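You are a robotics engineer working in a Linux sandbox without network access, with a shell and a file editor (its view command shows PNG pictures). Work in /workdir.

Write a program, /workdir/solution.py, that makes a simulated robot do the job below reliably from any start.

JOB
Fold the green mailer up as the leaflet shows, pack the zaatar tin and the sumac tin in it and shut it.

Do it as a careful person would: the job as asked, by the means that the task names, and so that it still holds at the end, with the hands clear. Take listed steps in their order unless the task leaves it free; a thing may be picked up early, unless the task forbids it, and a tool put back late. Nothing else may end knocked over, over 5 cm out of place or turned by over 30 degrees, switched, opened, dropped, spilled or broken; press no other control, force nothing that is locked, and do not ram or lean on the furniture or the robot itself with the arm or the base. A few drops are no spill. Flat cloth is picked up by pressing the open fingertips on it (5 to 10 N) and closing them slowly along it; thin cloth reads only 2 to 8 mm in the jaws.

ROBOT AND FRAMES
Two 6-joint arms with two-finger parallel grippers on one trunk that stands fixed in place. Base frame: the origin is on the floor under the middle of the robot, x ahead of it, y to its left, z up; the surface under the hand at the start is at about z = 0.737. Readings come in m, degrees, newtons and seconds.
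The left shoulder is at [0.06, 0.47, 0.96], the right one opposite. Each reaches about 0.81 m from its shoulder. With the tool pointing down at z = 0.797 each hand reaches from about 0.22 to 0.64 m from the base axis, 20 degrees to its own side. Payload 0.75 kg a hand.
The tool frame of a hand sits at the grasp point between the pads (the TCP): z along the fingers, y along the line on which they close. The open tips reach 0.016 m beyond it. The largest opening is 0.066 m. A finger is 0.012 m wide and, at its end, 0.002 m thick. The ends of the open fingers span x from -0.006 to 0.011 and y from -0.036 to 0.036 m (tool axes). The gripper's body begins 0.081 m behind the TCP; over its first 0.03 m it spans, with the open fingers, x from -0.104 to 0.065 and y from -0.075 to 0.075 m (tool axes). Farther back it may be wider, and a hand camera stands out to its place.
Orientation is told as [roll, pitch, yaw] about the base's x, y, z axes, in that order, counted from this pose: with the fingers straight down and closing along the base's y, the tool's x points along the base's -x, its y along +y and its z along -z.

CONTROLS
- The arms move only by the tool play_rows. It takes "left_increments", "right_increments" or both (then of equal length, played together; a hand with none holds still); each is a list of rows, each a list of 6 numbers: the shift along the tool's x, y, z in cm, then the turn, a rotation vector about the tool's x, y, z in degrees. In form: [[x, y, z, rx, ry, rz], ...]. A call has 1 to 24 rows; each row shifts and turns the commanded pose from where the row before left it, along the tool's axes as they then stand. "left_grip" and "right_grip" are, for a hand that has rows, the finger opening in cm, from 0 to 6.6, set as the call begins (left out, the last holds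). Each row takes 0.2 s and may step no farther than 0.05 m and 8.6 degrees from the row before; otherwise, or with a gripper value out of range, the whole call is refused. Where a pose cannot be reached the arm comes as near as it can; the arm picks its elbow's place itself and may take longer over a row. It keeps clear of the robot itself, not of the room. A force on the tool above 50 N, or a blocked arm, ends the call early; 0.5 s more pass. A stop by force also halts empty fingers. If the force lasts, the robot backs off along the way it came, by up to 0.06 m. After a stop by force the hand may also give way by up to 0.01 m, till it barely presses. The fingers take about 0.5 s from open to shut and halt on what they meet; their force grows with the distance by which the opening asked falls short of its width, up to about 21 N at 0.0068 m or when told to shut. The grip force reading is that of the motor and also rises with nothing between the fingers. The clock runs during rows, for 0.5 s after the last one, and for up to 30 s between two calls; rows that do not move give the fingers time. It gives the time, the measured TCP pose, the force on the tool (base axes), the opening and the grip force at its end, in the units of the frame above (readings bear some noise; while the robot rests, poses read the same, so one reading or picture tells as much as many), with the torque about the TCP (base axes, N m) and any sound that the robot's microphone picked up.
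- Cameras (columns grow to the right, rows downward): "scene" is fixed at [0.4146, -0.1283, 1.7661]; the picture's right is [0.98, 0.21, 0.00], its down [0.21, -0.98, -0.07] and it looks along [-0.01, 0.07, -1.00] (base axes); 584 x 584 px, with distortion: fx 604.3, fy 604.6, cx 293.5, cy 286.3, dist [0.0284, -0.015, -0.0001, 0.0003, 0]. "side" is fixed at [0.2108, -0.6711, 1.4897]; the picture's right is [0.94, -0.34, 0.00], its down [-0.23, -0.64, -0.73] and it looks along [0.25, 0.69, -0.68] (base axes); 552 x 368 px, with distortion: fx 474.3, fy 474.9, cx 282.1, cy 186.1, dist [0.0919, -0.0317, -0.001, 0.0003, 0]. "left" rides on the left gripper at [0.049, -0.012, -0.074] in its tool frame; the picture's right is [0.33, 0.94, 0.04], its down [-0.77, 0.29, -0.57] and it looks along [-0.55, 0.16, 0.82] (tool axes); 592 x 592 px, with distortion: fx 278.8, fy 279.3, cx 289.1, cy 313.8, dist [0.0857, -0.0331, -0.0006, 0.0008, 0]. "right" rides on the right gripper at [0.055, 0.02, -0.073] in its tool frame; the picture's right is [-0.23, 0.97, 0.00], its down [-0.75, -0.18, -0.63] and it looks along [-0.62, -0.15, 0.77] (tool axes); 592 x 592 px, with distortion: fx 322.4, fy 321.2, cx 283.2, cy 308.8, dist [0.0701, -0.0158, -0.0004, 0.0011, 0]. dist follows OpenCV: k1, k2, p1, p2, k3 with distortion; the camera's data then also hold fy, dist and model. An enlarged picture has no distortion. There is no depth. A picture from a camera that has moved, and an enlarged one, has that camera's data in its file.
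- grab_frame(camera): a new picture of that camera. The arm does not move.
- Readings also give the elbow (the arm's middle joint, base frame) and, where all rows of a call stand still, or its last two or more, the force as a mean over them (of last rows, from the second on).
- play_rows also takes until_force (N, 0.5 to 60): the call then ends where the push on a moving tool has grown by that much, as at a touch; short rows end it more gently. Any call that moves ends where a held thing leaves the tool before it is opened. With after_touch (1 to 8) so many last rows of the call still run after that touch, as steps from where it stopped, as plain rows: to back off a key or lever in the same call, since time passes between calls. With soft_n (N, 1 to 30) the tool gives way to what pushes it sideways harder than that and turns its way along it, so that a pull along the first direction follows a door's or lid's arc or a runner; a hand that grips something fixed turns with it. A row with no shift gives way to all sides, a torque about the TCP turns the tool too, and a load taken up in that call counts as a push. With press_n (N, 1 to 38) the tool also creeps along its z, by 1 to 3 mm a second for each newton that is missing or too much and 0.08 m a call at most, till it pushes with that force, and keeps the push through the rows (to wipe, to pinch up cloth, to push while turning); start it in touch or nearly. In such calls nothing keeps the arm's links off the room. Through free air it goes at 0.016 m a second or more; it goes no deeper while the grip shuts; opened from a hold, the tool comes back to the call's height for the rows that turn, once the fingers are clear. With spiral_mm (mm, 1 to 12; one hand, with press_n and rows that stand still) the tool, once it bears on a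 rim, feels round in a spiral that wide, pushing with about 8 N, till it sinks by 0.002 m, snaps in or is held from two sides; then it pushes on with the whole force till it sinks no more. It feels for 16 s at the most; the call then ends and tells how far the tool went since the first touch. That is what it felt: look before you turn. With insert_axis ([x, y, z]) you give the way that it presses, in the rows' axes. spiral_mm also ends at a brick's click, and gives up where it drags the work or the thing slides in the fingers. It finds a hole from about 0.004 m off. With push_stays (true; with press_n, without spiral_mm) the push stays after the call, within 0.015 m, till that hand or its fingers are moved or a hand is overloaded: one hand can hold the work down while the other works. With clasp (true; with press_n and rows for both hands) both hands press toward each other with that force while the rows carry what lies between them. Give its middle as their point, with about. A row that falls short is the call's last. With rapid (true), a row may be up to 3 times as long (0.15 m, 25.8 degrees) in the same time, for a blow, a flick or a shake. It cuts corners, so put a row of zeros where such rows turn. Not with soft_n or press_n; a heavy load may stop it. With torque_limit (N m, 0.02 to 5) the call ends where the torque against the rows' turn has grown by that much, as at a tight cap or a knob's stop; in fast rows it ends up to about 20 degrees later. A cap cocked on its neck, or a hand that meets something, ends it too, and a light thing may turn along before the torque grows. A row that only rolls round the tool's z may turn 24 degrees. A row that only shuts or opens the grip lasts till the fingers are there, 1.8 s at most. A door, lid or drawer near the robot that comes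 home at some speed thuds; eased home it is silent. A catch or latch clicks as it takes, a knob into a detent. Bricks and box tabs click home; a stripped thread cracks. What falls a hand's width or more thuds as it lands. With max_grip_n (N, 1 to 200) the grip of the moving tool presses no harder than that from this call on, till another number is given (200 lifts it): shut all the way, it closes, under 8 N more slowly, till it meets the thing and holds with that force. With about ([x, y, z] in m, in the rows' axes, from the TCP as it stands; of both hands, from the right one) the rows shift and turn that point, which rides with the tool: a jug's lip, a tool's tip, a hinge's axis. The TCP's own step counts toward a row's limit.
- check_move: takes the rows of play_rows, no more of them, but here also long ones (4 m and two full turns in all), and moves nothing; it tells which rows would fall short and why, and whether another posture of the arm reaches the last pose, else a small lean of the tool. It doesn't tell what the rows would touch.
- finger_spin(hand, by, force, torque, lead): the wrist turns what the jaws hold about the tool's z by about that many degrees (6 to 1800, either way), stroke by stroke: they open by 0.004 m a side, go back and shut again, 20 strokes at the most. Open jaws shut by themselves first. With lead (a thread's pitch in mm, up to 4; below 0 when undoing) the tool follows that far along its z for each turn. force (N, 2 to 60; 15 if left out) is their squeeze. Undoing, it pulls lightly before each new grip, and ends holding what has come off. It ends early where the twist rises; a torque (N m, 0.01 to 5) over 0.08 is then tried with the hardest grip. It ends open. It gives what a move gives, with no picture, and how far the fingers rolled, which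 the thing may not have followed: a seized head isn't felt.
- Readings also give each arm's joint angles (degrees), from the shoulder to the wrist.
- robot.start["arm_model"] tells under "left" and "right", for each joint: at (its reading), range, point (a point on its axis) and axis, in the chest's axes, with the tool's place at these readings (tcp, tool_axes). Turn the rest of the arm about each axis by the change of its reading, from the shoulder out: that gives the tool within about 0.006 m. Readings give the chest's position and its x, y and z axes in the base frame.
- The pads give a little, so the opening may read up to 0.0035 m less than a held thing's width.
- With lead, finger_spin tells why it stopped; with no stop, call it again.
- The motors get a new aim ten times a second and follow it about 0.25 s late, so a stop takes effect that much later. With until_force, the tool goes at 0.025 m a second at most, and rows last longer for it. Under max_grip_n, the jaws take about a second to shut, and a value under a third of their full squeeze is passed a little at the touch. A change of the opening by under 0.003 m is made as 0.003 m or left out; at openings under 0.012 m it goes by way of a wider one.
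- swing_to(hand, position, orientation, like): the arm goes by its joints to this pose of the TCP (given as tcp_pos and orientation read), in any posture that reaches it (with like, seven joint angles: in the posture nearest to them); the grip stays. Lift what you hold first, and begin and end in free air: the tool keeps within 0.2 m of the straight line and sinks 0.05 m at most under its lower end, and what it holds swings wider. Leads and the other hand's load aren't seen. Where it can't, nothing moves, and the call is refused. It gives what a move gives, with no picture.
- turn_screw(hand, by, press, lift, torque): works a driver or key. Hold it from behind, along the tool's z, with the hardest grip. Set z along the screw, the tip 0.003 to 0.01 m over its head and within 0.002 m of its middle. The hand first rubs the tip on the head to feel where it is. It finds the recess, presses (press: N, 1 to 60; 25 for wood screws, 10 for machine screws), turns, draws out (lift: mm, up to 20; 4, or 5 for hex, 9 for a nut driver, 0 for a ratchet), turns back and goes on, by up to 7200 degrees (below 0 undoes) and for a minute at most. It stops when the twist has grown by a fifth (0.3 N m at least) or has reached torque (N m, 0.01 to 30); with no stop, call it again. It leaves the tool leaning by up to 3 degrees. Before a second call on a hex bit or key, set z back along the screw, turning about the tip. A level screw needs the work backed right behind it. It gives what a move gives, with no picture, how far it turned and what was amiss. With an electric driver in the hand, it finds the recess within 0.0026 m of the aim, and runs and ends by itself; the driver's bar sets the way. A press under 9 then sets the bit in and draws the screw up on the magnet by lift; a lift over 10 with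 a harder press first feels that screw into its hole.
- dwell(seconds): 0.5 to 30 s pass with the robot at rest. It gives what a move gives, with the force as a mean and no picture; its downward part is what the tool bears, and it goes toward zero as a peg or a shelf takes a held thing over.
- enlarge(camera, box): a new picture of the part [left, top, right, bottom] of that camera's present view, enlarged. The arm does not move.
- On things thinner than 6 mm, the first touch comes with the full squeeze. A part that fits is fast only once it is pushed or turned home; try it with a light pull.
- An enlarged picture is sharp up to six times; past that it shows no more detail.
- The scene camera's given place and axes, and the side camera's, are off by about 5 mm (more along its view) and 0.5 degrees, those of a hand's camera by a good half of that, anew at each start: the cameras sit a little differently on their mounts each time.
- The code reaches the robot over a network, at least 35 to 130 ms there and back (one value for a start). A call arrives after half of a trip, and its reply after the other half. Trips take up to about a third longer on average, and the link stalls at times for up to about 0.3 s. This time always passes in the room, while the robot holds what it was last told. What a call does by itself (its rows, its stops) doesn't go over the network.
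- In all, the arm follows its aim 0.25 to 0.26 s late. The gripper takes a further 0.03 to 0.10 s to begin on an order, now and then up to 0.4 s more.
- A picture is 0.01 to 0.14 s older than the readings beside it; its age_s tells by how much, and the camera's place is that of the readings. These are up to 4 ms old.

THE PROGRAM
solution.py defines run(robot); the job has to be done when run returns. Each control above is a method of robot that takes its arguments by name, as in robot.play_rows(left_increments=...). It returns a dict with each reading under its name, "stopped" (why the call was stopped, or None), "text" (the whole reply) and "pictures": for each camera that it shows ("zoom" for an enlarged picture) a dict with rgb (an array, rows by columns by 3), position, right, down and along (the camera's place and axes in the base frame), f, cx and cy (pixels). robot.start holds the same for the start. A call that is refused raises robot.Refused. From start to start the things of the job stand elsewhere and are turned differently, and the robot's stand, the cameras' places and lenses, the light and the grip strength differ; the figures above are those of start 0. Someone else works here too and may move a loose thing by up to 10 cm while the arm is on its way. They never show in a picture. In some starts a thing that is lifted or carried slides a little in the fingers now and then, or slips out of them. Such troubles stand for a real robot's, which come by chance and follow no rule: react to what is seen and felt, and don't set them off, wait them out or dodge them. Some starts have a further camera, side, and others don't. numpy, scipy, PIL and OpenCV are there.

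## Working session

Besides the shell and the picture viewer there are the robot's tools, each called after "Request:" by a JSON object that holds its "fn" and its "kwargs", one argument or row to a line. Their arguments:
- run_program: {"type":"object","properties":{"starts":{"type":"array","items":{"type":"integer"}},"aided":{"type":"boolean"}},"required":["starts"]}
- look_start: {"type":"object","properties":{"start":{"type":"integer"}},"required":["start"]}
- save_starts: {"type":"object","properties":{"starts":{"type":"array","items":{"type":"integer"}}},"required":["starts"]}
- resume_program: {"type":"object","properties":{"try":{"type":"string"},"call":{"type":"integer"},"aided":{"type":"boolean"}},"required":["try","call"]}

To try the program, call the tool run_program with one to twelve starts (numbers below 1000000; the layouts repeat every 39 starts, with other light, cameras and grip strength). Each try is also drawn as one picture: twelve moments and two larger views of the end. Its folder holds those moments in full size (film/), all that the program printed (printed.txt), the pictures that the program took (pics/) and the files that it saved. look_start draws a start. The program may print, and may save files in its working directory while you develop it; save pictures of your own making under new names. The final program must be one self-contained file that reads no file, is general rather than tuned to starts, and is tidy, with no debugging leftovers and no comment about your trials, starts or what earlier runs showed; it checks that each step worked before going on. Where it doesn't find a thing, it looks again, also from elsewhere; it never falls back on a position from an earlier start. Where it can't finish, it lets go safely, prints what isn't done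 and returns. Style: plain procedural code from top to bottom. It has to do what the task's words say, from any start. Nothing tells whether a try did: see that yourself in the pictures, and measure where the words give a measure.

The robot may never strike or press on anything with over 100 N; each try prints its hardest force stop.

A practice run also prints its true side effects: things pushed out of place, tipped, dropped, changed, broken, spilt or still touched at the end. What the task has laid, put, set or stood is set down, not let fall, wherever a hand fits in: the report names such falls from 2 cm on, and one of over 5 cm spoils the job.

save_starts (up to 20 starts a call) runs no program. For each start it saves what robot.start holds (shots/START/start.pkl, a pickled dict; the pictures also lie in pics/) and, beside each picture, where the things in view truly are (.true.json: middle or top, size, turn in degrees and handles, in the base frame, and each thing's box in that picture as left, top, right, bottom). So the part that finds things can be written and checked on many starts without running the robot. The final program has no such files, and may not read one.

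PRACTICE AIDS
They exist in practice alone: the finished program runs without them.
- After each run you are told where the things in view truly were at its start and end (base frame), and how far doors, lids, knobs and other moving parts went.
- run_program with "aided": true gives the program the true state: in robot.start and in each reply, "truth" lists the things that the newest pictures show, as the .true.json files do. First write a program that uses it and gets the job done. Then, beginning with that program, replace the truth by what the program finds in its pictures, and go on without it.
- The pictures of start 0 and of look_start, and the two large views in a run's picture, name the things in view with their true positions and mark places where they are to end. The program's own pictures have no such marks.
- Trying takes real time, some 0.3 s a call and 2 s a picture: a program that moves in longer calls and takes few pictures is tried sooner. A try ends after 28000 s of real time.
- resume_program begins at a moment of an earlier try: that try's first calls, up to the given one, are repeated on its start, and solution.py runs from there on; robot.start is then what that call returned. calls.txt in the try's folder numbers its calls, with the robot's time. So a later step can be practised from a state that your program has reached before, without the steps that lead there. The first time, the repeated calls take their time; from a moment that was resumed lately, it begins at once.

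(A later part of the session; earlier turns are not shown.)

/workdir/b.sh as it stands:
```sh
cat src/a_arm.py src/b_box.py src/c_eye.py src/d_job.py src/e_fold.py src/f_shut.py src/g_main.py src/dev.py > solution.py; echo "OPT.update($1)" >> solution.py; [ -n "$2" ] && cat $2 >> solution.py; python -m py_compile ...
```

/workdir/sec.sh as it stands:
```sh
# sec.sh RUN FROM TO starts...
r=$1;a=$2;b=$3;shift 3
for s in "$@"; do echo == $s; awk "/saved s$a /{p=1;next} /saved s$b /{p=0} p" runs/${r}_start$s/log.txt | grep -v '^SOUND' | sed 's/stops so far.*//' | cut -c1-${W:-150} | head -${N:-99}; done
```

```bash
cd /workdir && for d in runs/102_start* runs/094_start*; do echo -n "${d#runs/} $(grep SOUND $d/log.txt | sed "s/SOUND {'heard': //; s/}//; s/'//g; s/click/c/g; s/, //g" | tr '\n' '/') | "; done; echo; sed -n '/^def roll_in/,$p' src/e_fold.py; W=170 sh sec.sh 102 10 11 19; sed -n 1,40p tmp/dryall.py
```

```text
102_start1 cc/cc/ | 102_start19 cc/cc/ | 102_start20 cc/ | 102_start38 cc/cc/ | 102_start42 cc/cc/ | 102_start50 cc/cc/ | 102_start56 cc/cc/ | 102_start63  | 102_start65 cc/cc/ | 102_start71  | 102_start72 cc/cc/ | 102_start75 cc/cc/ | 094_start1 cc/cc/ | 094_start10 cc/cc/ | 094_start12 cc/cc/ | 094_start18 cc/cc/ | 094_start20 cc/cc/ | 094_start26 cc/cc/ | 094_start29 cc/cc/ | 094_start3 cc/ | 094_start32 cc/cc/ | 094_start34 cc/cc/ | 094_start35 cc/cc/ | 094_start37 cc/cc/ | 
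def roll_in(side):
    """One finger takes the inner wall down while the other backs the outer wall; then they squeeze the tabs home.

    Tells whether the two walls have come together.
    """
    def over(y, z):
        return pad(pose((-14, y, z), rot("z", 90)), 0, (0, 0, 0), 78, 13, -48, -1)

    def astride(gap, height):
        return pad(pose((-14, 96.5, height), rot("z", 90)), 0, (0, 0, 0), 90, 13, gap, -1)

    def rocking(height, angle):
        return [astride(13, height) @ pose(axes=rot("y", a)) for a in (0, angle, -angle, 0)]

    bend = sum(as_left(side)[name] for name in SIDE_WALL[1:])
    out, low = np.interp(bend, (55, 88), (9, 0)), np.interp(bend, (55, 88, 100, 112), (69, 60, 60, 56))
    work(side, [over(120 + out, 135), over(110 + 2 * out, 100)], 35, 44, rest=0)
    work(side, [over(106 + 2 * out, 74 + out), over(98 + out, low + 1), over(78, low - 2), over(54, 53)], 7,
         force=np.linspace((0, 0, -1), (0, -3, -2), 4), rest=0)
    zshow('level', side)  # DEV
    for gap, height in ((40, 42), (40, 26), (32, 14), (24, 10), (16, 11)):
        work(side, astride(gap, height), 4, gap, force=(0, 0, -5), rest=0)
        zshow((gap, round(opening(side))), side)  # DEV
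        check(here(side)[2, 3] < height + 10, "the inner wall does not go down")
    for gap, newtons in ((7, 27), (4, 32), (6, 35)):
        work(side, astride(13, 14), 3, gap, force=(0, 0, -3), rest=3)
        zshow(('shut', opening(side)), side)  # DEV
        for _ in range(3):
            if opening(side) > 11:
                work(side, astride(16, 9), 4, opening(side) + 4, force=(0, 0, -5), rest=2)
                work(side, rocking(13, 5), 3, gap, force=(0, 0, -3))
                zshow(('again', opening(side)), side)  # DEV
        for share, angle in ((0.6, 0), (1, 0), (1, 6)):
            if S["clicks"] < 2 and opening(side) < 13:
                work(side, rocking(here(side)[2, 3] - 1, angle), 3, force=(0, 0, -newtons * share), rest=0)
                zshow((round(newtons*share), angle, opening(side),round(here(side)[2,3])), side)  # DEV
        together = opening(side) < 11
        work(side, astride(13, 8), force=(0, 0, -3), rest=0)
        if S["clicks"] > 1 or gap == 6:
            break
        work(side, astride(13, 8), grip=opening(side) + 4, force=(0, 0, -3), rest=2)
        work(side, astride(13, 16), 4, rest=0)
    work(side, astride(13, 8), grip=24, rest=2)
    work(side, astride(13, 75), 15, rest=0)
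    zshow('up', side)  # DEV
    work(side, astride(18, 72), 10, 0, rest=2)
    work(side, [astride(18, 59)] * 2, 5, force=[(0, 0, -4), (0, 0, -22)], rest=2)
    zshow('pressed', side)  # DEV
    lift_off([side], 60)
    return together or S["clicks"] > 1


def on_ears(wall, ear, gap=26):
    """The hand with a finger across each left ear, where the back wall and its ear stand at these angles."""
    name = ("back ear", 1)
    contact = pose(apply(panel(name, {"back": wall, name: ear}), (39, -46.3, 0)), rot("y", max(wall, 86) - 92))
    return contact @ tool((0, 0, 0), 66, 90, -90) @ pose((-11.5, -6 - gap / 2, 19))


def hold_ears(side):
    """Lays a finger across each ear of this side and presses them down, which raises both walls.

    The back wall is left leaning a little, or the side wall would not pass the wing.
    """
    now, upright = (S["angles"]["back"], S["angles"]["back ear", side]), (86, 100)
    start = on_ears(*now)
    work(side, [shifted(start, -10, 70, 60), shifted(start, -4, 40, 16), shifted(start, 0, 0, 10)], 30, 26, rest=0)
    work(side, start, 3, force=(0, 0, -5), rest=0)
    show('on', [side])  # DEV
    work(side, [on_ears(*both) for both in np.linspace(now, upright, 10)], force=(-2, -2, -10))
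    show('drawn', [side])  # DEV
    work(side, on_ears(*upright), force=(0, -5, -22))
    show('pressed', [side])  # DEV


def draw_upright(side):
    """The fingers on the ears close a little and so draw the back wall upright, whose ear would else stand too high."""
    lean = min(89 - S["angles"]["back"], 10)
    if lean > 2:
        gap = 26 - max(0.85 * lean, 3.1)
        work(side, on_ears(86 + lean, 100, gap), 3, gap, force=(0, -5, -22), rest=2)
        S["angles"]["back"] += lean
        show(('upright', round(lean), opening(side)), [side])  # DEV


def level_fingers(point):
    """The fingers reach in from the side with their lower edge level and its end at point."""
    return tool(point, 70, 90, -90) @ pose((-6, 0, 0))


def iron_top(side):
    """The shut fingers lay the side wall's top over the ears and press its crease in."""
    def at(y, z):
        return level_fingers((-10, y, z))

    work(side, [at(175, 140), at(170, 64)], 35, 0, rest=0)
    work(side, [at(120, 68), at(95, 72), at(76, 68)], 10, force=(0, -3, 0), rest=0)
    zshow('laid', side)  # DEV
    if not S["locked"]:
        draw_upright(-side)
    for y, z, newtons in ((73, 61, 12), (70, 59, 24), (68, 57, 32), (68, 56, 39)):
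        if newtons < 35 or here(side)[2, 3] > 54.5:
            work(side, at(y, z), 3, force=(0, -6, -newtons))
            zshow((newtons, round(here(side)[2, 3], 1)), side)  # DEV
    work(side, [at(72, 70), at(110, 100), at(150, 130)], 20, rest=0)


== 19
L31 topL=8/4 innerL=33/39 topR=90/93 innerR=90/86 107
laid Le[-2,-5,4]F[-3,4,5]  topL=11 innerL=58
(12, np.float64(64.6)) Le[-9,-6,-2]F[-4,6,15]  topL=18 innerL=83
(24, np.float64(58.8)) Le[-9,-2,-6]F[0,2,22]  outerL=84 topL=82 innerL=41 bearL=89
(32, np.float64(57.9)) Le[-9,1,-5]F[3,-4,32]  outerL=83 topL=91 innerL=20 fearL=89
(39, np.float64(57.7)) Le[-10,1,-4]F[6,-5,39] 
L32 outerL=49? topL=47 innerL=45 topR=90/93 innerR=90/86 ERR[-1.7  3.  -0.8]t0 81
level Le[-2,-2,1]F[-4,8,6] box[-1,3,0,-1,0] outerL=90 topL=53 innerL=47 fearL=90 bearL=90
(40, 39) Le[-1,1,-4]F[-4,7,3] box[0,2,0,-1,0] topL=68 innerL=56
(40, 40) Le[-1,1,-5]F[1,0,5]  topL=75 innerL=64
(32, 33) Le[-1,2,-5]F[0,0,4]  outerL=88 topL=83 innerL=72
(24, 24) Le[-1,1,-3]F[5,-8,-2]  topL=86 innerL=78
(16, 18) Le[-1,0,-4]F[6,-9,-1]  outerL=89 topL=77 innerL=93
('shut', 8.8) Le[-1,3,-6]F[6,-9,-4]  outerL=90 topL=70 innerL=110
(16, 0, 9.2, 4) Le[-1,3,-3]F[0,3,18]  topL=81 innerL=100 heard: click, click
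up Le[1,-2,0]F[1,-1,-5] 
pressed Le[-7,-2,-10]F[4,-3,13] box[0,3,0,-1,0] innerL=99
L33 outerL=85/90 topL=86/80 innerL=104? innerR=90/86 ERR[-2.3  4.1 -0.6]t0 66
import sys,warnings;warnings.simplefilter('ignore')
for f in 'a_arm b_box c_eye d_job e_fold f_shut g_main'.split(): exec(open(f'src/{f}.py').read())
import inspect
np.set_printoptions(suppress=True,precision=0,linewidth=200)
def show(*a,**k): pass
zshow=log=show
def check(*a): pass
here=aimed;S['force']={g:np.zeros(3) for g in HAND};S['adrift']=set();S['offsets']={g:np.zeros(6) for g in HAND};S['reply']={n+'_wrist_force':[0,0,12] for n in HAND.values()}
def opening(g): return max(S['gaps'][g],3)
def move(paths,step=25,grip=None,force=None,rest=1,**o):
    S['gaps'].update(grip or {})
    fr=[f.function for f in inspect.stack(0)[1:] if f.function not in('work','<module>','go','pinch','follow','touch_down','lift_off','twist_through','slide')]
    for g,p in paths.items():
        for T in S['box']@np.reshape(p,(-1,4,4)):
            try: R=reachable(g,T);l=np.linalg.norm(difference(T,R)[3:])
            except Failed: l=99
            S['Q'].setdefault((fr[-1],fr[0],'.LR'[g]),[]).append(np.r_[inverse(g,T),l,body_room(g,T) if 'body_room' in globals() else 99]);S['aim'][g]=T
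def touch_down(poses,n): move(poses);return poses
def look(side,expected=None,views=VIEWS[:1]):
    S['angles'].update(as_left(side,expected or {}))
    for v in views: work(side,v,grip=66)
    return as_left(side)
def find_tin(n): return S['tins'][n]
def hand_picture(g): pass
def ring_middle(p,n): return n
def board_home(): return level((380,-19,750,74))
def go(y,x=305):
    S['board size']=np.array([216,108]);S['clicks']=0
    S.update(box=level((x,y,743,0)),table=742,angles=dict.fromkeys(list(PANELS)[1:],0),locked=[],packed=[],aim={},gaps={1:66,-1:66},Q={},tins=dict(zaatar=np.array([330,300,780.]),sumac=np.array([420,300,780.])))
    for g in HAND: S['aim'][g]=mirrored(tool((330,380,960),0,0,-30),g)
    for _,f,*a in STEPS[2:17]: f(*a)
    for k,Q in S['Q'].items():
        Q=np.array(Q);w=[]
        if abs(Q[:,5]).max()>160: w.append(('q6',(Q[:,5]%360).min().round(),(Q[:,5]%360).max().round()))
        if abs(Q[:,3]).max()>120: w.append(('q4',Q[:,3].min().round(),Q[:,3].max().round()))
        if Q[:,6].max()>0.5: w.append(('lean',Q[:,6].max().round(),Q[Q[:,6].argmax(),:6].round().tolist()))
        if Q[:,7].min()<20: w.append(('body',Q[:,7].min().round()))
        if w: print(y,*k,str(w).replace('np.float64',''))
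for y in map(int,sys.argv[1:]): go(y)
```

```bash
cd /workdir && sed -i 's/packed=\[\]/packed={}/' tmp/dryall.py; W=130 sh sec.sh 102 8 11 20 | sed 's/np.float64//'; python tmp/dryall.py -35 -110 2>&1 | grep -v "'q4'" | tail -12
```

```text
== 20
L24 topR=8/2 innerR=33/36 89
on Le[-1,-1,-3]F[-4,2,7] box[-1,-2,3,0,0] front=89 bearL=90 outerR=46 topR=2 innerR=36 fearR=91 bearR=88
drawn Le[0,0,-2]F[7,-1,13]  front=90 back=87 fearL=93 bearL=97 wingL=-2
pressed Le[-1,3,-3]F[9,-3,12]  fearL=90 bearL=94
L25 front=91 back=85 lid=3/-0 bearL=89/94 topR=7/2 innerR=32/36 79
laid Re[0,2,3]F[-5,-3,6] box[-3,-2,3,0,0] lid=-0 outerR=90 topR=11 innerR=61 bearR=90
('upright', 4, 24.1) Le[-3,0,-2]F[-4,6,27]  back=88 bearL=96
(12, (65.2)) Re[-8,3,-1]F[-7,-5,17]  fearL=91 topR=20 innerR=80
(24, (59.0)) Re[-8,0,-6]F[-2,-3,24]  outerR=84 topR=87 innerR=30 bearR=89
(32, (58.5)) Re[-8,-3,-4]F[-2,-2,32]  topR=91 innerR=19
(39, (58.1)) Re[-8,-3,-4]F[7,4,40]  innerR=17 fearR=89
L26 bearL=90/97 outerR=50? topR=47/50 innerR=49/42 44
level Re[-1,1,1]F[-4,-8,3] box[-4,-3,3,-1,0] front=88 fearL=92 bearL=97 outerR=89 topR=57 innerR=48
(40, 40) Re[-1,-3,-3]F[-5,-7,3]  outerR=87 topR=71 innerR=57 fearR=90
(40, 40) Re[-1,-2,-1]F[2,0,4]  topR=77 innerR=64
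(32, 30) Re[0,-3,-1]F[1,2,3] box[-4,-3,3,0,0] outerR=88 topR=85 innerR=71 fearR=89
(24, 23) Re[1,-1,1]F[1,2,13]  outerR=90 topR=84 innerR=79 bearR=90
STOP Le[-3,-2,-1]F[-3,1,3] Re[0,-7,0]F[1,0,-1] box[-4,-2,3,0,0] fearL=94 bearL=100 topR=70 innerR=106 stopped in row 2 (right hand
(16, 16) Re[-1,-3,-1]F[1,-1,-2]  front=86 fearL=92 bearL=88
('shut', 8.6) Re[-1,-2,-3]F[5,6,-1] box[-5,-2,4,0,0] innerR=110
(16, 0, 8.6, 7) Re[-1,-2,-2]F[-5,-8,20] box[-5,-2,3,0,0] fearL=92 bearL=86 topR=80 innerR=101 heard: click, click
up Re[1,0,0]F[0,0,-5] 
pressed Re[-2,0,-2]F[6,4,17]  outerR=90 topR=89 innerR=91
L27 bearL=90/86 outerR=90 topR=90 innerR=81? 60
L28 fearL=88 bearL=82 100
saved s9 t 774.5
L29 91
('in', 4, 5, -1, -1, -1) box[-5,-1,3,-1,0] front=90 fearL=89 bearL=83 innerR=90
top Le[-2,-7,1]F[-2,10,3] box[-5,-2,3,-1,0] topL=15 innerL=52
L30 topL=4 innerL=18/23 80
bent Le[-2,1,-2]F[-4,7,5] box[-4,1,3,0,0] outerL=90 innerL=80 fearL=90 bearL=90
L31 outerL=45? topL=8/4 innerL=35/40 fearL=86/90 bearL=86? ERR[-1.5  2.8  0.7]t0 112
saved s10 t 850.0
L32 topL=9/4 innerL=34/40 fearL=87/90 111
laid Le[-3,-4,4]F[-4,4,6]  topL=10 innerL=59
(12, (64.3)) Le[-11,-4,-2]F[-4,5,14]  topL=18 innerL=84
(24, (59.5)) Le[-11,-2,-5]F[0,3,22]  outerL=86 topL=70 innerL=49 bearL=89
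(32, (57.3)) Le[-11,2,-5]F[-2,3,32]  outerL=83 topL=90 innerL=21
(39, (57.0)) Le[-11,2,-5]F[5,-7,40]  topL=91 innerL=18 fearL=89
L33 outerL=50? topL=46/50 innerL=47/43 75
level Le[-3,-2,1]F[-4,7,3] box[-4,2,3,0,0] outerL=90 topL=55 innerL=48
(40, 40) Le[-3,2,-2]F[-4,8,4]  topL=68 innerL=56 fearL=90
(40, 41) Le[-3,3,-4]F[0,1,5]  outerL=86 topL=76 innerL=65 fearL=89
(32, 33) Le[-2,3,-4]F[0,0,3] box[-3,1,3,-1,0] outerL=88 topL=84 innerL=72
(24, 24) Le[-2,1,-1]F[5,-8,-3]  topL=79 innerL=85
STOP Le[0,8,-1]F[2,-2,0] Re[0,-2,-1]F[-1,-1,3]  outerL=90 topL=70 innerL=109 stopped in row 2 (left hand): the held thing left the
(16, 16) Le[-3,3,-2]F[1,0,-2] 
('shut', 8.3) Le[-3,2,-5]F[4,-5,-2]  topL=71
(16, 0, 8.6, 9) Le[-2,2,0]F[-6,8,22] 
(27, 0, 8.6, 8) Le[-2,2,0]F[-6,12,30]  topL=80 innerL=101
(27, 6, 8.6, 4) Le[-3,2,-3]F[8,-7,12] 
('shut', 8.6) Le[0,2,0]F[6,-6,-1] box[-3,1,4,-1,1]
(19, 0, 8.6, 13) Le[0,2,0]F[-3,7,20] box[-3,1,3,-1,0]
(32, 0, 8.9, 10) Le[0,2,-2]F[0,4,26] 
(32, 6, 8.6, 5) Le[-2,2,-5]F[11,-10,12]  topL=80
('shut', 8.6) Le[0,2,1]F[5,-6,0]  back=89
(21, 0, 8.6, 14) Le[0,2,1]F[-3,9,22] 
(35, 0, 8.6, 14) Le[0,2,1]F[1,7,31]  innerL=100
(35, 6, 8.9, 10) Le[-1,2,-3]F[11,-10,14] 
up Le[0,-2,0]F[1,-1,-5] 
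pressed Le[-4,0,-3]F[1,1,17]  topL=89 innerL=92
L34 outerL=89 topL=46/89 innerL=73? ERR[-2.5  2.7 -0. ]t0 68
-35 lift_back_wall hold_down L [('body', (12.0))]
-35 lift_back_wall lift_back_wall L [('body', (12.0))]
-35 crease_back_wall push_over R [('lean', (1.0), [26.0, 59.0, 24.0, 26.0, 89.0, -51.0])]
-35 fold_ears sweep_ear L [('body', (18.0))]
-35 push_box_aside push_box_aside L [('lean', (11.0), [-60.0, 79.0, 11.0, -14.0, 68.0, -147.0])]
-110 lift_back_wall hold_down L [('body', (12.0))]
-110 lift_back_wall lift_back_wall L [('body', (12.0))]
-110 fold_ears sweep_ear L [('body', (11.0))]
-110 fold_ears sweep_ear R [('q6', (184.0), (255.0)), ('lean', (1.0), [23.0, 20.0, 127.0, 40.0, 32.0, -176.0])]
-110 lift_side_wall prise_up R [('q6', (192.0), (215.0))]
-110 lift_side_wall bear R [('q6', (193.0), (193.0))]
-110 push_box_aside push_box_aside L [('lean', (11.0), [-60.0, 79.0, 11.0, -14.0, 68.0, -147.0])]
```

```bash
cd /workdir; sh b.sh "stop=3"; rm -rf src_107; cp -r src src_107
```

```text
(no output)
```

Request:
{"fn": "run_program", "kwargs": {
  "starts": [71,63,78,80,83,85,91,92,99,101,103,108],
  "aided": true
}}

```text
start 71: the program ran to its end; ended at 1110 s after 975 calls; force stops 0; side effects: none; picture: runs/107_start71/film.png
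truly, at the start (base frame, m): green mailer middle [0.32, -0.071, 0.746], turned -88.0 degrees; zaatar tin middle [0.363, 0.271, 0.769], turned -41.0 degrees; green mailer inside top [0.324, -0.071, 0.747], turned -88.0 degrees; sumac tin middle [0.301, 0.223, 0.769], turned 101.0 degrees; green mailer back wall middle [0.407, -0.068, 0.746], turned to -0.0 degrees (shut 90.0, open 0.0); green mailer right outer wall middle [0.324, -0.192, 0.746], turned to -0.0 degrees (shut 90.0, open 0.0); green mailer front wall middle [0.234, -0.074, 0.746], turned to 0.0 degrees (shut 90.0, open 0.0); green mailer right back ear middle [0.409, -0.184, 0.746], turned to 0.0 degrees (shut 90.0, open 0.0); green mailer right wall top middle [0.325, -0.223, 0.746], turned to 0.0 degrees (shut 90.0, open 0.0); green mailer left outer wall middle [0.316, 0.05, 0.746], turned to -0.0 degrees (shut 90.0, open 0.0); green mailer right front ear middle [0.239, -0.19, 0.746], turned to -0.0 degrees (shut 90.0, open 0.0); green mailer left back ear middle [0.402, 0.047, 0.746], turned to 0.0 degrees (shut 90.0, open 0.0); green mailer lid middle [0.492, -0.066, 0.746], turned to -0.0 degrees (shut 90.0, open 0.0); green mailer right inner wall middle [0.326, -0.253, 0.746], turned to 0.0 degrees (shut 90.0, open 0.0); green mailer left front ear middle [0.231, 0.042, 0.746], turned to -0.0 degrees (shut 90.0, open 0.0); green mailer left wall top middle [0.315, 0.081, 0.746], turned to 0.0 degrees (shut 90.0, open 0.0)
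truly, at the end (base frame, m): green mailer middle [0.373, 0.001, 0.746], turned -93.0 degrees; zaatar tin middle [0.378, -0.036, 0.761], turned -101.0 degrees; green mailer inside top [0.377, 0.001, 0.747], turned -93.0 degrees; sumac tin middle [0.382, 0.034, 0.761], turned 40.0 degrees; narrow beech board middle [0.353, 0.251, 0.749], turned -74.0 degrees; green mailer left wall top middle [0.378, 0.091, 0.801], turned to 86.5 degrees (shut 90.0, open 0.0); green mailer right wall top middle [0.367, -0.089, 0.801], turned to 92.8 degrees (shut 90.0, open 0.0); green mailer left front ear middle [0.345, 0.093, 0.772], turned to 89.5 degrees (shut 90.0, open 0.0); green mailer right outer wall middle [0.367, -0.092, 0.774], turned to 89.5 degrees (shut 90.0, open 0.0); green mailer left outer wall middle [0.378, 0.094, 0.774], turned to 89.5 degrees (shut 90.0, open 0.0); green mailer right front ear middle [0.334, -0.087, 0.772], turned to 89.5 degrees (shut 90.0, open 0.0); green mailer left inner wall middle [0.378, 0.087, 0.774], turned to 92.7 degrees (shut 90.0, open 0.0); green mailer right inner wall middle [0.368, -0.085, 0.773], turned to 86.5 degrees (shut 90.0, open 0.0); green mailer left lid wing middle [0.378, 0.083, 0.778], turned to 88.8 degrees (shut 90.0, open 0.0); green mailer right lid wing middle [0.368, -0.081, 0.778], turned to 88.8 degrees (shut 90.0, open 0.0); green mailer right back ear middle [0.4, -0.091, 0.772], turned to 89.5 degrees (shut 90.0, open 0.0)
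truly, parts that move: green mailer back wall turns from 90 (shut) to 0 (open) degrees: -0 at the start, -0 to 92.3 on the way, 90.8 at the end; green mailer right outer wall turns from 90 (shut) to 0 (open) degrees: -0 at the start, -0 to 92.1 on the way, 89.5 at the end; green mailer front wall turns from 90 (shut) to 0 (open) degrees: 0 at the start, 0 to 90.5 on the way, 89.3 at the end; green mailer right back ear turns from 90 (shut) to 0 (open) degrees: 0 at the start, -1.3 to 163.8 on the way, 89.5 at the end; green mailer right wall top turns from 90 (shut) to 0 (open) degrees: 0 at the start, -0.1 to 93.4 on the way, 92.8 at the end; green mailer left outer wall turns from 90 (shut) to 0 (open) degrees: -0 at the start, -1.6 to 90.5 on the way, 89.5 at the end; green mailer right front ear turns from 90 (shut) to 0 (open) degrees: -0 at the start, -0 to 172 on the way, 89.5 at the end; green mailer left back ear turns from 90 (shut) to 0 (open) degrees: 0 at the start, -1.4 to 164.8 on the way, 89.5 at the end

start 63: the program ran to its end; ended at 1313 s after 1159 calls; force stops 0; side effects: none; picture: runs/107_start63/film.png
truly, at the start (base frame, m): green mailer middle [0.341, -0.036, 0.748], turned -39.0 degrees; zaatar tin middle [0.26, 0.318, 0.771], turned -7.0 degrees; green mailer inside top [0.343, -0.033, 0.75], turned -39.0 degrees; sumac tin middle [0.225, 0.217, 0.771], turned 160.0 degrees; green mailer front wall middle [0.287, -0.104, 0.748], turned to 0.0 degrees (shut 90.0, open 0.0); green mailer back wall middle [0.395, 0.031, 0.748], turned to -0.0 degrees (shut 90.0, open 0.0); green mailer right outer wall middle [0.435, -0.112, 0.748], turned to -0.0 degrees (shut 90.0, open 0.0); green mailer right front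 ear middle [0.378, -0.175, 0.748], turned to -0.0 degrees (shut 90.0, open 0.0); green mailer left lid wing middle [0.369, 0.162, 0.748], turned to 0.0 degrees (shut 90.0, open 0.0); green mailer left outer wall middle [0.246, 0.039, 0.748], turned to -0.0 degrees (shut 90.0, open 0.0); green mailer right wall top middle [0.459, -0.131, 0.748], turned to 0.0 degrees (shut 90.0, open 0.0); green mailer right back ear middle [0.485, -0.042, 0.748], turned to 0.0 degrees (shut 90.0, open 0.0); green mailer left front ear middle [0.197, -0.03, 0.748], turned to -0.0 degrees (shut 90.0, open 0.0); green mailer tuck flap middle [0.499, 0.161, 0.748], turned to -0.0 degrees (shut 90.0, open 0.0); green mailer left back ear middle [0.304, 0.103, 0.748], turned to 0.0 degrees (shut 90.0, open 0.0); green mailer left wall top middle [0.222, 0.059, 0.748], turned to 0.0 degrees (shut 90.0, open 0.0)
truly, at the end (base frame, m): green mailer middle [0.367, -0.005, 0.748], turned -92.0 degrees; zaatar tin middle [0.377, -0.04, 0.764], turned -67.0 degrees; green mailer inside top [0.371, -0.005, 0.75], turned -92.0 degrees; sumac tin middle [0.373, 0.032, 0.764], turned 98.0 degrees; spray bottle middle [0.479, 0.541, 0.881], turned 80.0 degrees; narrow beech board middle [0.252, 0.261, 0.752], turned -25.0 degrees; green mailer right wall top middle [0.365, -0.095, 0.804], turned to 79.5 degrees (shut 90.0, open 0.0); green mailer left wall top middle [0.37, 0.085, 0.803], turned to 93.6 degrees (shut 90.0, open 0.0); green mailer right outer wall middle [0.365, -0.098, 0.776], turned to 89.6 degrees (shut 90.0, open 0.0); green mailer left outer wall middle [0.37, 0.089, 0.776], turned to 89.5 degrees (shut 90.0, open 0.0); green mailer left front ear middle [0.337, 0.086, 0.775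], turned to 89.5 degrees (shut 90.0, open 0.0); green mailer right inner wall middle [0.365, -0.091, 0.777], turned to 99.6 degrees (shut 90.0, open 0.0); green mailer right lid wing middle [0.365, -0.087, 0.781], turned to 88.9 degrees (shut 90.0, open 0.0); green mailer left inner wall middle [0.37, 0.082, 0.776], turned to 85.6 degrees (shut 90.0, open 0.0); green mailer left lid wing middle [0.37, 0.078, 0.781], turned to 88.8 degrees (shut 90.0, open 0.0); green mailer left back ear middle [0.402, 0.084, 0.774], turned to 89.5 degrees (shut 90.0, open 0.0)
truly, parts that move: green mailer front wall turns from 90 (shut) to 0 (open) degrees: 0 at the start, 0 to 92.2 on the way, 89.1 at the end; green mailer back wall turns from 90 (shut) to 0 (open) degrees: -0 at the start, -1.4 to 92.3 on the way, 91.3 at the end; green mailer right outer wall turns from 90 (shut) to 0 (open) degrees: -0 at the start, -0.5 to 91 on the way, 89.6 at the end; green mailer right front ear turns from 90 (shut) to 0 (open) degrees: -0 at the start, -0 to 172 on the way, 89.5 at the end; green mailer left lid wing turns from 90 (shut) to 0 (open) degrees: 0 at the start, 0 to 103.1 on the way, 88.8 at the end; green mailer left outer wall turns from 90 (shut) to 0 (open) degrees: -0 at the start, -0.4 to 90.5 on the way, 89.5 at the end; green mailer right wall top turns from 90 (shut) to 0 (open) degrees: 0 at the start, -0.2 to 90.7 on the way, 79.5 at the end; green mailer right back ear turns from 90 (shut) to 0 (open) degrees: 0 at the start, -1.2 to 170.6 on the way, 89.5 at the end
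FAIL t 714.3 the inner wall does not go down lock_side_wall:1702 roll_in:1305

start 78: the program ran to its end; ended at 1194 s after 1058 calls; force stops 0; side effects: none; picture: runs/107_start78/film.png
truly, at the start (base frame, m): green mailer middle [0.394, -0.146, 0.738], turned -92.0 degrees; zaatar tin middle [0.451, 0.132, 0.761], turned -29.0 degrees; green mailer inside top [0.398, -0.147, 0.74], turned -92.0 degrees; sumac tin middle [0.351, 0.147, 0.761], turned 118.0 degrees; narrow beech board middle [0.412, 0.132, 0.741], turned -78.0 degrees; green mailer left inner wall middle [0.401, 0.036, 0.738], turned to 0.0 degrees (shut 90.0, open 0.0); green mailer left wall top middle [0.4, 0.005, 0.738], turned to 0.0 degrees (shut 90.0, open 0.0); green mailer left outer wall middle [0.398, -0.025, 0.738], turned to -0.0 degrees (shut 90.0, open 0.0); green mailer left front ear middle [0.313, -0.027, 0.738], turned to -0.0 degrees (shut 90.0, open 0.0); green mailer left back ear middle [0.483, -0.034, 0.738], turned to 0.0 degrees (shut 90.0, open 0.0); green mailer right outer wall middle [0.389, -0.267, 0.738], turned to -0.0 degrees (shut 90.0, open 0.0); green mailer right front ear middle [0.304, -0.259, 0.738], turned to -0.0 degrees (shut 90.0, open 0.0); green mailer right wall top middle [0.388, -0.298, 0.738], turned to 0.0 degrees (shut 90.0, open 0.0); green mailer front wall middle [0.308, -0.143, 0.738], turned to 0.0 degrees (shut 90.0, open 0.0); green mailer right inner wall middle [0.387, -0.328, 0.738], turned to 0.0 degrees (shut 90.0, open 0.0); green mailer right back ear middle [0.475, -0.265, 0.738], turned to 0.0 degrees (shut 90.0, open 0.0)
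truly, at the end (base frame, m): green mailer middle [0.372, -0.078, 0.738], turned -90.0 degrees; zaatar tin middle [0.383, -0.114, 0.754], turned -91.0 degrees; green mailer inside top [0.376, -0.078, 0.74], turned -90.0 degrees; sumac tin middle [0.38, -0.029, 0.754], turned 54.0 degrees; green mailer right wall top middle [0.372, -0.169, 0.793], turned to 92.5 degrees (shut 90.0, open 0.0); green mailer right outer wall middle [0.372, -0.172, 0.766], turned to 89.5 degrees (shut 90.0, open 0.0); green mailer right front ear middle [0.338, -0.168, 0.765], turned to 89.5 degrees (shut 90.0, open 0.0); green mailer right lid wing middle [0.371, -0.161, 0.771], turned to 88.8 degrees (shut 90.0, open 0.0); green mailer right inner wall middle [0.372, -0.165, 0.766], turned to 86.7 degrees (shut 90.0, open 0.0); green mailer right back ear middle [0.404, -0.168, 0.764], turned to 89.5 degrees (shut 90.0, open 0.0); narrow beech board middle [0.412, 0.13, 0.741], turned -78.0 degrees; green mailer lid middle [0.372, -0.078, 0.791], turned to 91.0 degrees (shut 90.0, open 0.0); green mailer front wall middle [0.312, -0.078, 0.765], turned to 89.2 degrees (shut 90.0, open 0.0); green mailer tuck flap middle [0.315, -0.078, 0.765], turned to 88.5 degrees (shut 90.0, open 0.0); green mailer back wall middle [0.43, -0.078, 0.766], turned to 91.2 degrees (shut 90.0, open 0.0); green mailer left wall top middle [0.372, 0.012, 0.793], turned to 91.5 degrees (shut 90.0, open 0.0)
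truly, parts that move: green mailer left inner wall turns from 90 (shut) to 0 (open) degrees: 0 at the start, 0 to 110.3 on the way, 87.7 at the end; green mailer left wall top turns from 90 (shut) to 0 (open) degrees: 0 at the start, -0.3 to 91.9 on the way, 91.5 at the end; green mailer left outer wall turns from 90 (shut) to 0 (open) degrees: -0 at the start, -1.6 to 90.5 on the way, 89.5 at the end; green mailer left front ear turns from 90 (shut) to 0 (open) degrees: -0 at the start, -0 to 172 on the way, 89.5 at the end; green mailer left back ear turns from 90 (shut) to 0 (open) degrees: 0 at the start, -1.4 to 168.9 on the way, 89.5 at the end; green mailer right outer wall turns from 90 (shut) to 0 (open) degrees: -0 at the start, -0 to 92.1 on the way, 89.5 at the end; green mailer right front ear turns from 90 (shut) to 0 (open) degrees: -0 at the start, -0 to 172 on the way, 89.5 at the end; green mailer right wall top turns from 90 (shut) to 0 (open) degrees: 0 at the start, -0.2 to 93.9 on the way, 92.5 at the end

start 80: the program ran to its end; ended at 1204 s after 997 calls; force stops 0; side effects: none; picture: runs/107_start80/film.png
truly, at the start (base frame, m): green mailer middle [0.238, -0.082, 0.74], turned -77.0 degrees; zaatar tin middle [0.281, 0.164, 0.762], turned 154.0 degrees; green mailer inside top [0.242, -0.082, 0.741], turned -77.0 degrees; sumac tin middle [0.377, 0.149, 0.762], turned 38.0 degrees; narrow beech board middle [0.324, 0.178, 0.744], turned -97.0 degrees; green mailer left lid wing middle [0.384, 0.056, 0.74], turned to 0.0 degrees (shut 90.0, open 0.0); green mailer left back ear middle [0.295, 0.05, 0.74], turned to 0.0 degrees (shut 90.0, open 0.0); green mailer back wall middle [0.323, -0.063,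 0.74], turned to -0.0 degrees (shut 90.0, open 0.0); green mailer right back ear middle [0.347, -0.176, 0.74], turned to 0.0 degrees (shut 90.0, open 0.0); green mailer lid middle [0.405, -0.044, 0.74], turned to -0.0 degrees (shut 90.0, open 0.0); green mailer right lid wing middle [0.43, -0.143, 0.74], turned to 0.0 degrees (shut 90.0, open 0.0); green mailer right outer wall middle [0.266, -0.2, 0.74], turned to -0.0 degrees (shut 90.0, open 0.0); green mailer left inner wall middle [0.197, 0.095, 0.74], turned to 0.0 degrees (shut 90.0, open 0.0); green mailer left wall top middle [0.204, 0.066, 0.74], turned to 0.0 degrees (shut 90.0, open 0.0); green mailer right wall top middle [0.272, -0.23, 0.74], turned to 0.0 degrees (shut 90.0, open 0.0); green mailer tuck flap middle [0.484, -0.026, 0.74], turned to -0.0 degrees (shut 90.0, open 0.0)
truly, at the end (base frame, m): green mailer middle [0.373, -0.03, 0.74], turned -95.0 degrees; zaatar tin middle [0.375, -0.069, 0.755], turned 91.0 degrees; green mailer inside top [0.377, -0.031, 0.741], turned -95.0 degrees; sumac tin middle [0.379, 0.005, 0.755], turned -27.0 degrees; narrow beech board middle [0.32, 0.169, 0.744], turned -97.0 degrees; green mailer right wall top middle [0.365, -0.12, 0.795], turned to 88.5 degrees (shut 90.0, open 0.0); green mailer right outer wall middle [0.365, -0.123, 0.768], turned to 89.5 degrees (shut 90.0, open 0.0); green mailer right front ear middle [0.332, -0.117, 0.767], turned to 89.5 degrees (shut 90.0, open 0.0); green mailer right inner wall middle [0.366, -0.116, 0.768], turned to 90.7 degrees (shut 90.0, open 0.0); green mailer right lid wing middle [0.366, -0.112, 0.773], turned to 88.8 degrees (shut 90.0, open 0.0); green mailer right back ear middle [0.398, -0.123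, 0.766], turned to 89.5 degrees (shut 90.0, open 0.0); green mailer left wall top middle [0.381, 0.06, 0.795], turned to 87.7 degrees (shut 90.0, open 0.0); green mailer left front ear middle [0.348, 0.062, 0.767], turned to 89.5 degrees (shut 90.0, open 0.0); green mailer left outer wall middle [0.381, 0.063, 0.768], turned to 89.5 degrees (shut 90.0, open 0.0); green mailer left inner wall middle [0.381, 0.056, 0.768], turned to 91.5 degrees (shut 90.0, open 0.0); green mailer left lid wing middle [0.38, 0.052, 0.773], turned to 88.8 degrees (shut 90.0, open 0.0)
truly, parts that move: green mailer left lid wing turns from 90 (shut) to 0 (open) degrees: 0 at the start, -0.2 to 102 on the way, 88.8 at the end; green mailer left back ear turns from 90 (shut) to 0 (open) degrees: 0 at the start, -0.8 to 161.8 on the way, 89.5 at the end; green mailer back wall turns from 90 (shut) to 0 (open) degrees: -0 at the start, -0 to 92.3 on the way, 91.2 at the end; green mailer right back ear turns from 90 (shut) to 0 (open) degrees: 0 at the start, -1.2 to 161 on the way, 89.5 at the end; green mailer lid turns from 90 (shut) to 0 (open) degrees: -0 at the start, -2 to 91.1 on the way, 91.1 at the end; green mailer right lid wing turns from 90 (shut) to 0 (open) degrees: 0 at the start, -0.6 to 97.4 on the way, 88.8 at the end; green mailer right outer wall turns from 90 (shut) to 0 (open) degrees: -0 at the start, -0 to 93.8 on the way, 89.5 at the end; green mailer left inner wall turns from 90 (shut) to 0 (open) degrees: 0 at the start, 0 to 109.9 on the way, 91.5 at the end

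start 83: the program ran to its end; ended at 1211 s after 1083 calls; force stops 0; side effects: none; picture: runs/107_start83/film.png
truly, at the start (base frame, m): green mailer middle [0.318, -0.14, 0.739], turned -99.0 degrees; zaatar tin middle [0.408, 0.142, 0.762], turned -111.0 degrees; green mailer inside top [0.322, -0.14, 0.741], turned -99.0 degrees; sumac tin middle [0.508, 0.14, 0.762], turned -85.0 degrees; green mailer back wall middle [0.404, -0.153, 0.739], turned to -0.0 degrees (shut 90.0, open 0.0); green mailer right back ear middle [0.384, -0.267, 0.739], turned to 0.0 degrees (shut 90.0, open 0.0); green mailer right outer wall middle [0.299, -0.259, 0.739], turned to -0.0 degrees (shut 90.0, open 0.0); green mailer lid middle [0.488, -0.166, 0.739], turned to -0.0 degrees (shut 90.0, open 0.0); green mailer right lid wing middle [0.473, -0.267, 0.739], turned to 0.0 degrees (shut 90.0, open 0.0); green mailer right wall top middle [0.295, -0.29, 0.739], turned to 0.0 degrees (shut 90.0, open 0.0); green mailer left inner wall middle [0.347, 0.04, 0.739], turned to 0.0 degrees (shut 90.0, open 0.0); green mailer front wall middle [0.233, -0.126, 0.739], turned to -0.0 degrees (shut 90.0, open 0.0); green mailer right inner wall middle [0.29, -0.319, 0.739], turned to 0.0 degrees (shut 90.0, open 0.0); green mailer left back ear middle [0.42, -0.038, 0.739], turned to 0.0 degrees (shut 90.0, open 0.0); green mailer right front ear middle [0.216, -0.241, 0.739], turned to -0.0 degrees (shut 90.0, open 0.0); green mailer left wall top middle [0.342, 0.011, 0.739], turned to 0.0 degrees (shut 90.0, open 0.0)
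truly, at the end (base frame, m): green mailer middle [0.357, -0.072, 0.739], turned -94.0 degrees; zaatar tin middle [0.368, -0.122, 0.756], turned -172.0 degrees; green mailer inside top [0.361, -0.073, 0.741], turned -94.0 degrees; sumac tin middle [0.373, -0.037, 0.756], turned -150.0 degrees; green mailer right wall top middle [0.351, -0.162, 0.794], turned to 93.0 degrees (shut 90.0, open 0.0); green mailer right outer wall middle [0.351, -0.166, 0.767], turned to 89.5 degrees (shut 90.0, open 0.0); green mailer right front ear middle [0.318, -0.16, 0.766], turned to 89.5 degrees (shut 90.0, open 0.0); green mailer right lid wing middle [0.352, -0.155, 0.772], turned to 88.8 degrees (shut 90.0, open 0.0); green mailer right inner wall middle [0.351, -0.159, 0.767], turned to 86.3 degrees (shut 90.0, open 0.0); green mailer right back ear middle [0.384, -0.164, 0.765], turned to 89.5 degrees (shut 90.0, open 0.0); narrow beech board middle [0.469, 0.168, 0.743], turned -105.0 degrees; green mailer lid middle [0.358, -0.072, 0.792], turned to 91.5 degrees (shut 90.0, open 0.0); green mailer front wall middle [0.298, -0.068, 0.767], turned to 89.3 degrees (shut 90.0, open 0.0); green mailer tuck flap middle [0.301, -0.068, 0.766], turned to 88.0 degrees (shut 90.0, open 0.0); green mailer back wall middle [0.416, -0.076, 0.767], turned to 90.8 degrees (shut 90.0, open 0.0); green mailer left wall top middle [0.363, 0.018, 0.795], turned to 87.5 degrees (shut 90.0, open 0.0)
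truly, parts that move: green mailer back wall turns from 90 (shut) to 0 (open) degrees: -0 at the start, -0 to 92.3 on the way, 90.8 at the end; green mailer right back ear turns from 90 (shut) to 0 (open) degrees: 0 at the start, -1.2 to 163.9 on the way, 89.5 at the end; green mailer right outer wall turns from 90 (shut) to 0 (open) degrees: -0 at the start, -0 to 93.8 on the way, 89.5 at the end; green mailer lid turns from 90 (shut) to 0 (open) degrees: -0 at the start, -1.9 to 91.5 on the way, 91.5 at the end; green mailer right lid wing turns from 90 (shut) to 0 (open) degrees: 0 at the start, -0.5 to 97.5 on the way, 88.8 at the end; green mailer right wall top turns from 90 (shut) to 0 (open) degrees: 0 at the start, -0.1 to 94.5 on the way, 93 at the end; green mailer left inner wall turns from 90 (shut) to 0 (open) degrees: 0 at the start, 0 to 109.8 on the way, 91.7 at the end; green mailer front wall turns from 90 (shut) to 0 (open) degrees: -0 at the start, -0 to 90.2 on the way, 89.3 at the end

start 85: the program ran to its end; ended at 1239 s after 1022 calls; force stops 0; side effects: none; picture: runs/107_start85/film.png
truly, at the start (base frame, m): green mailer middle [0.296, -0.164, 0.741], turned -62.0 degrees; zaatar tin middle [0.29, 0.142, 0.764], turned -161.0 degrees; green mailer inside top [0.3, -0.162, 0.742], turned -62.0 degrees; sumac tin middle [0.377, 0.143, 0.765], turned 136.0 degrees; narrow beech board middle [0.346, 0.138, 0.745], turned -85.0 degrees; green mailer left lid wing middle [0.401, 0.007, 0.741], turned to 0.0 degrees (shut 90.0, open 0.0); green mailer left back ear middle [0.317, -0.022, 0.741], turned to 0.0 degrees (shut 90.0, open 0.0); green mailer left inner wall middle [0.211, -0.004, 0.741], turned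 to 0.0 degrees (shut 90.0, open 0.0); green mailer left wall top middle [0.225, -0.03, 0.741], turned to 0.0 degrees (shut 90.0, open 0.0); green mailer right outer wall middle [0.353, -0.271, 0.741], turned to -0.0 degrees (shut 90.0, open 0.0); green mailer right back ear middle [0.426, -0.227, 0.741], turned to 0.0 degrees (shut 90.0, open 0.0); green mailer right wall top middle [0.368, -0.298, 0.741], turned to 0.0 degrees (shut 90.0, open 0.0); green mailer left outer wall middle [0.239, -0.058, 0.741], turned to -0.0 degrees (shut 90.0, open 0.0); green mailer back wall middle [0.373, -0.124, 0.741], turned to -0.0 degrees (shut 90.0, open 0.0); green mailer right inner wall middle [0.382, -0.325, 0.741], turned to 0.0 degrees (shut 90.0, open 0.0); green mailer right front ear middle [0.276, -0.307, 0.741], turned to -0.0 degrees (shut 90.0, open 0.0)
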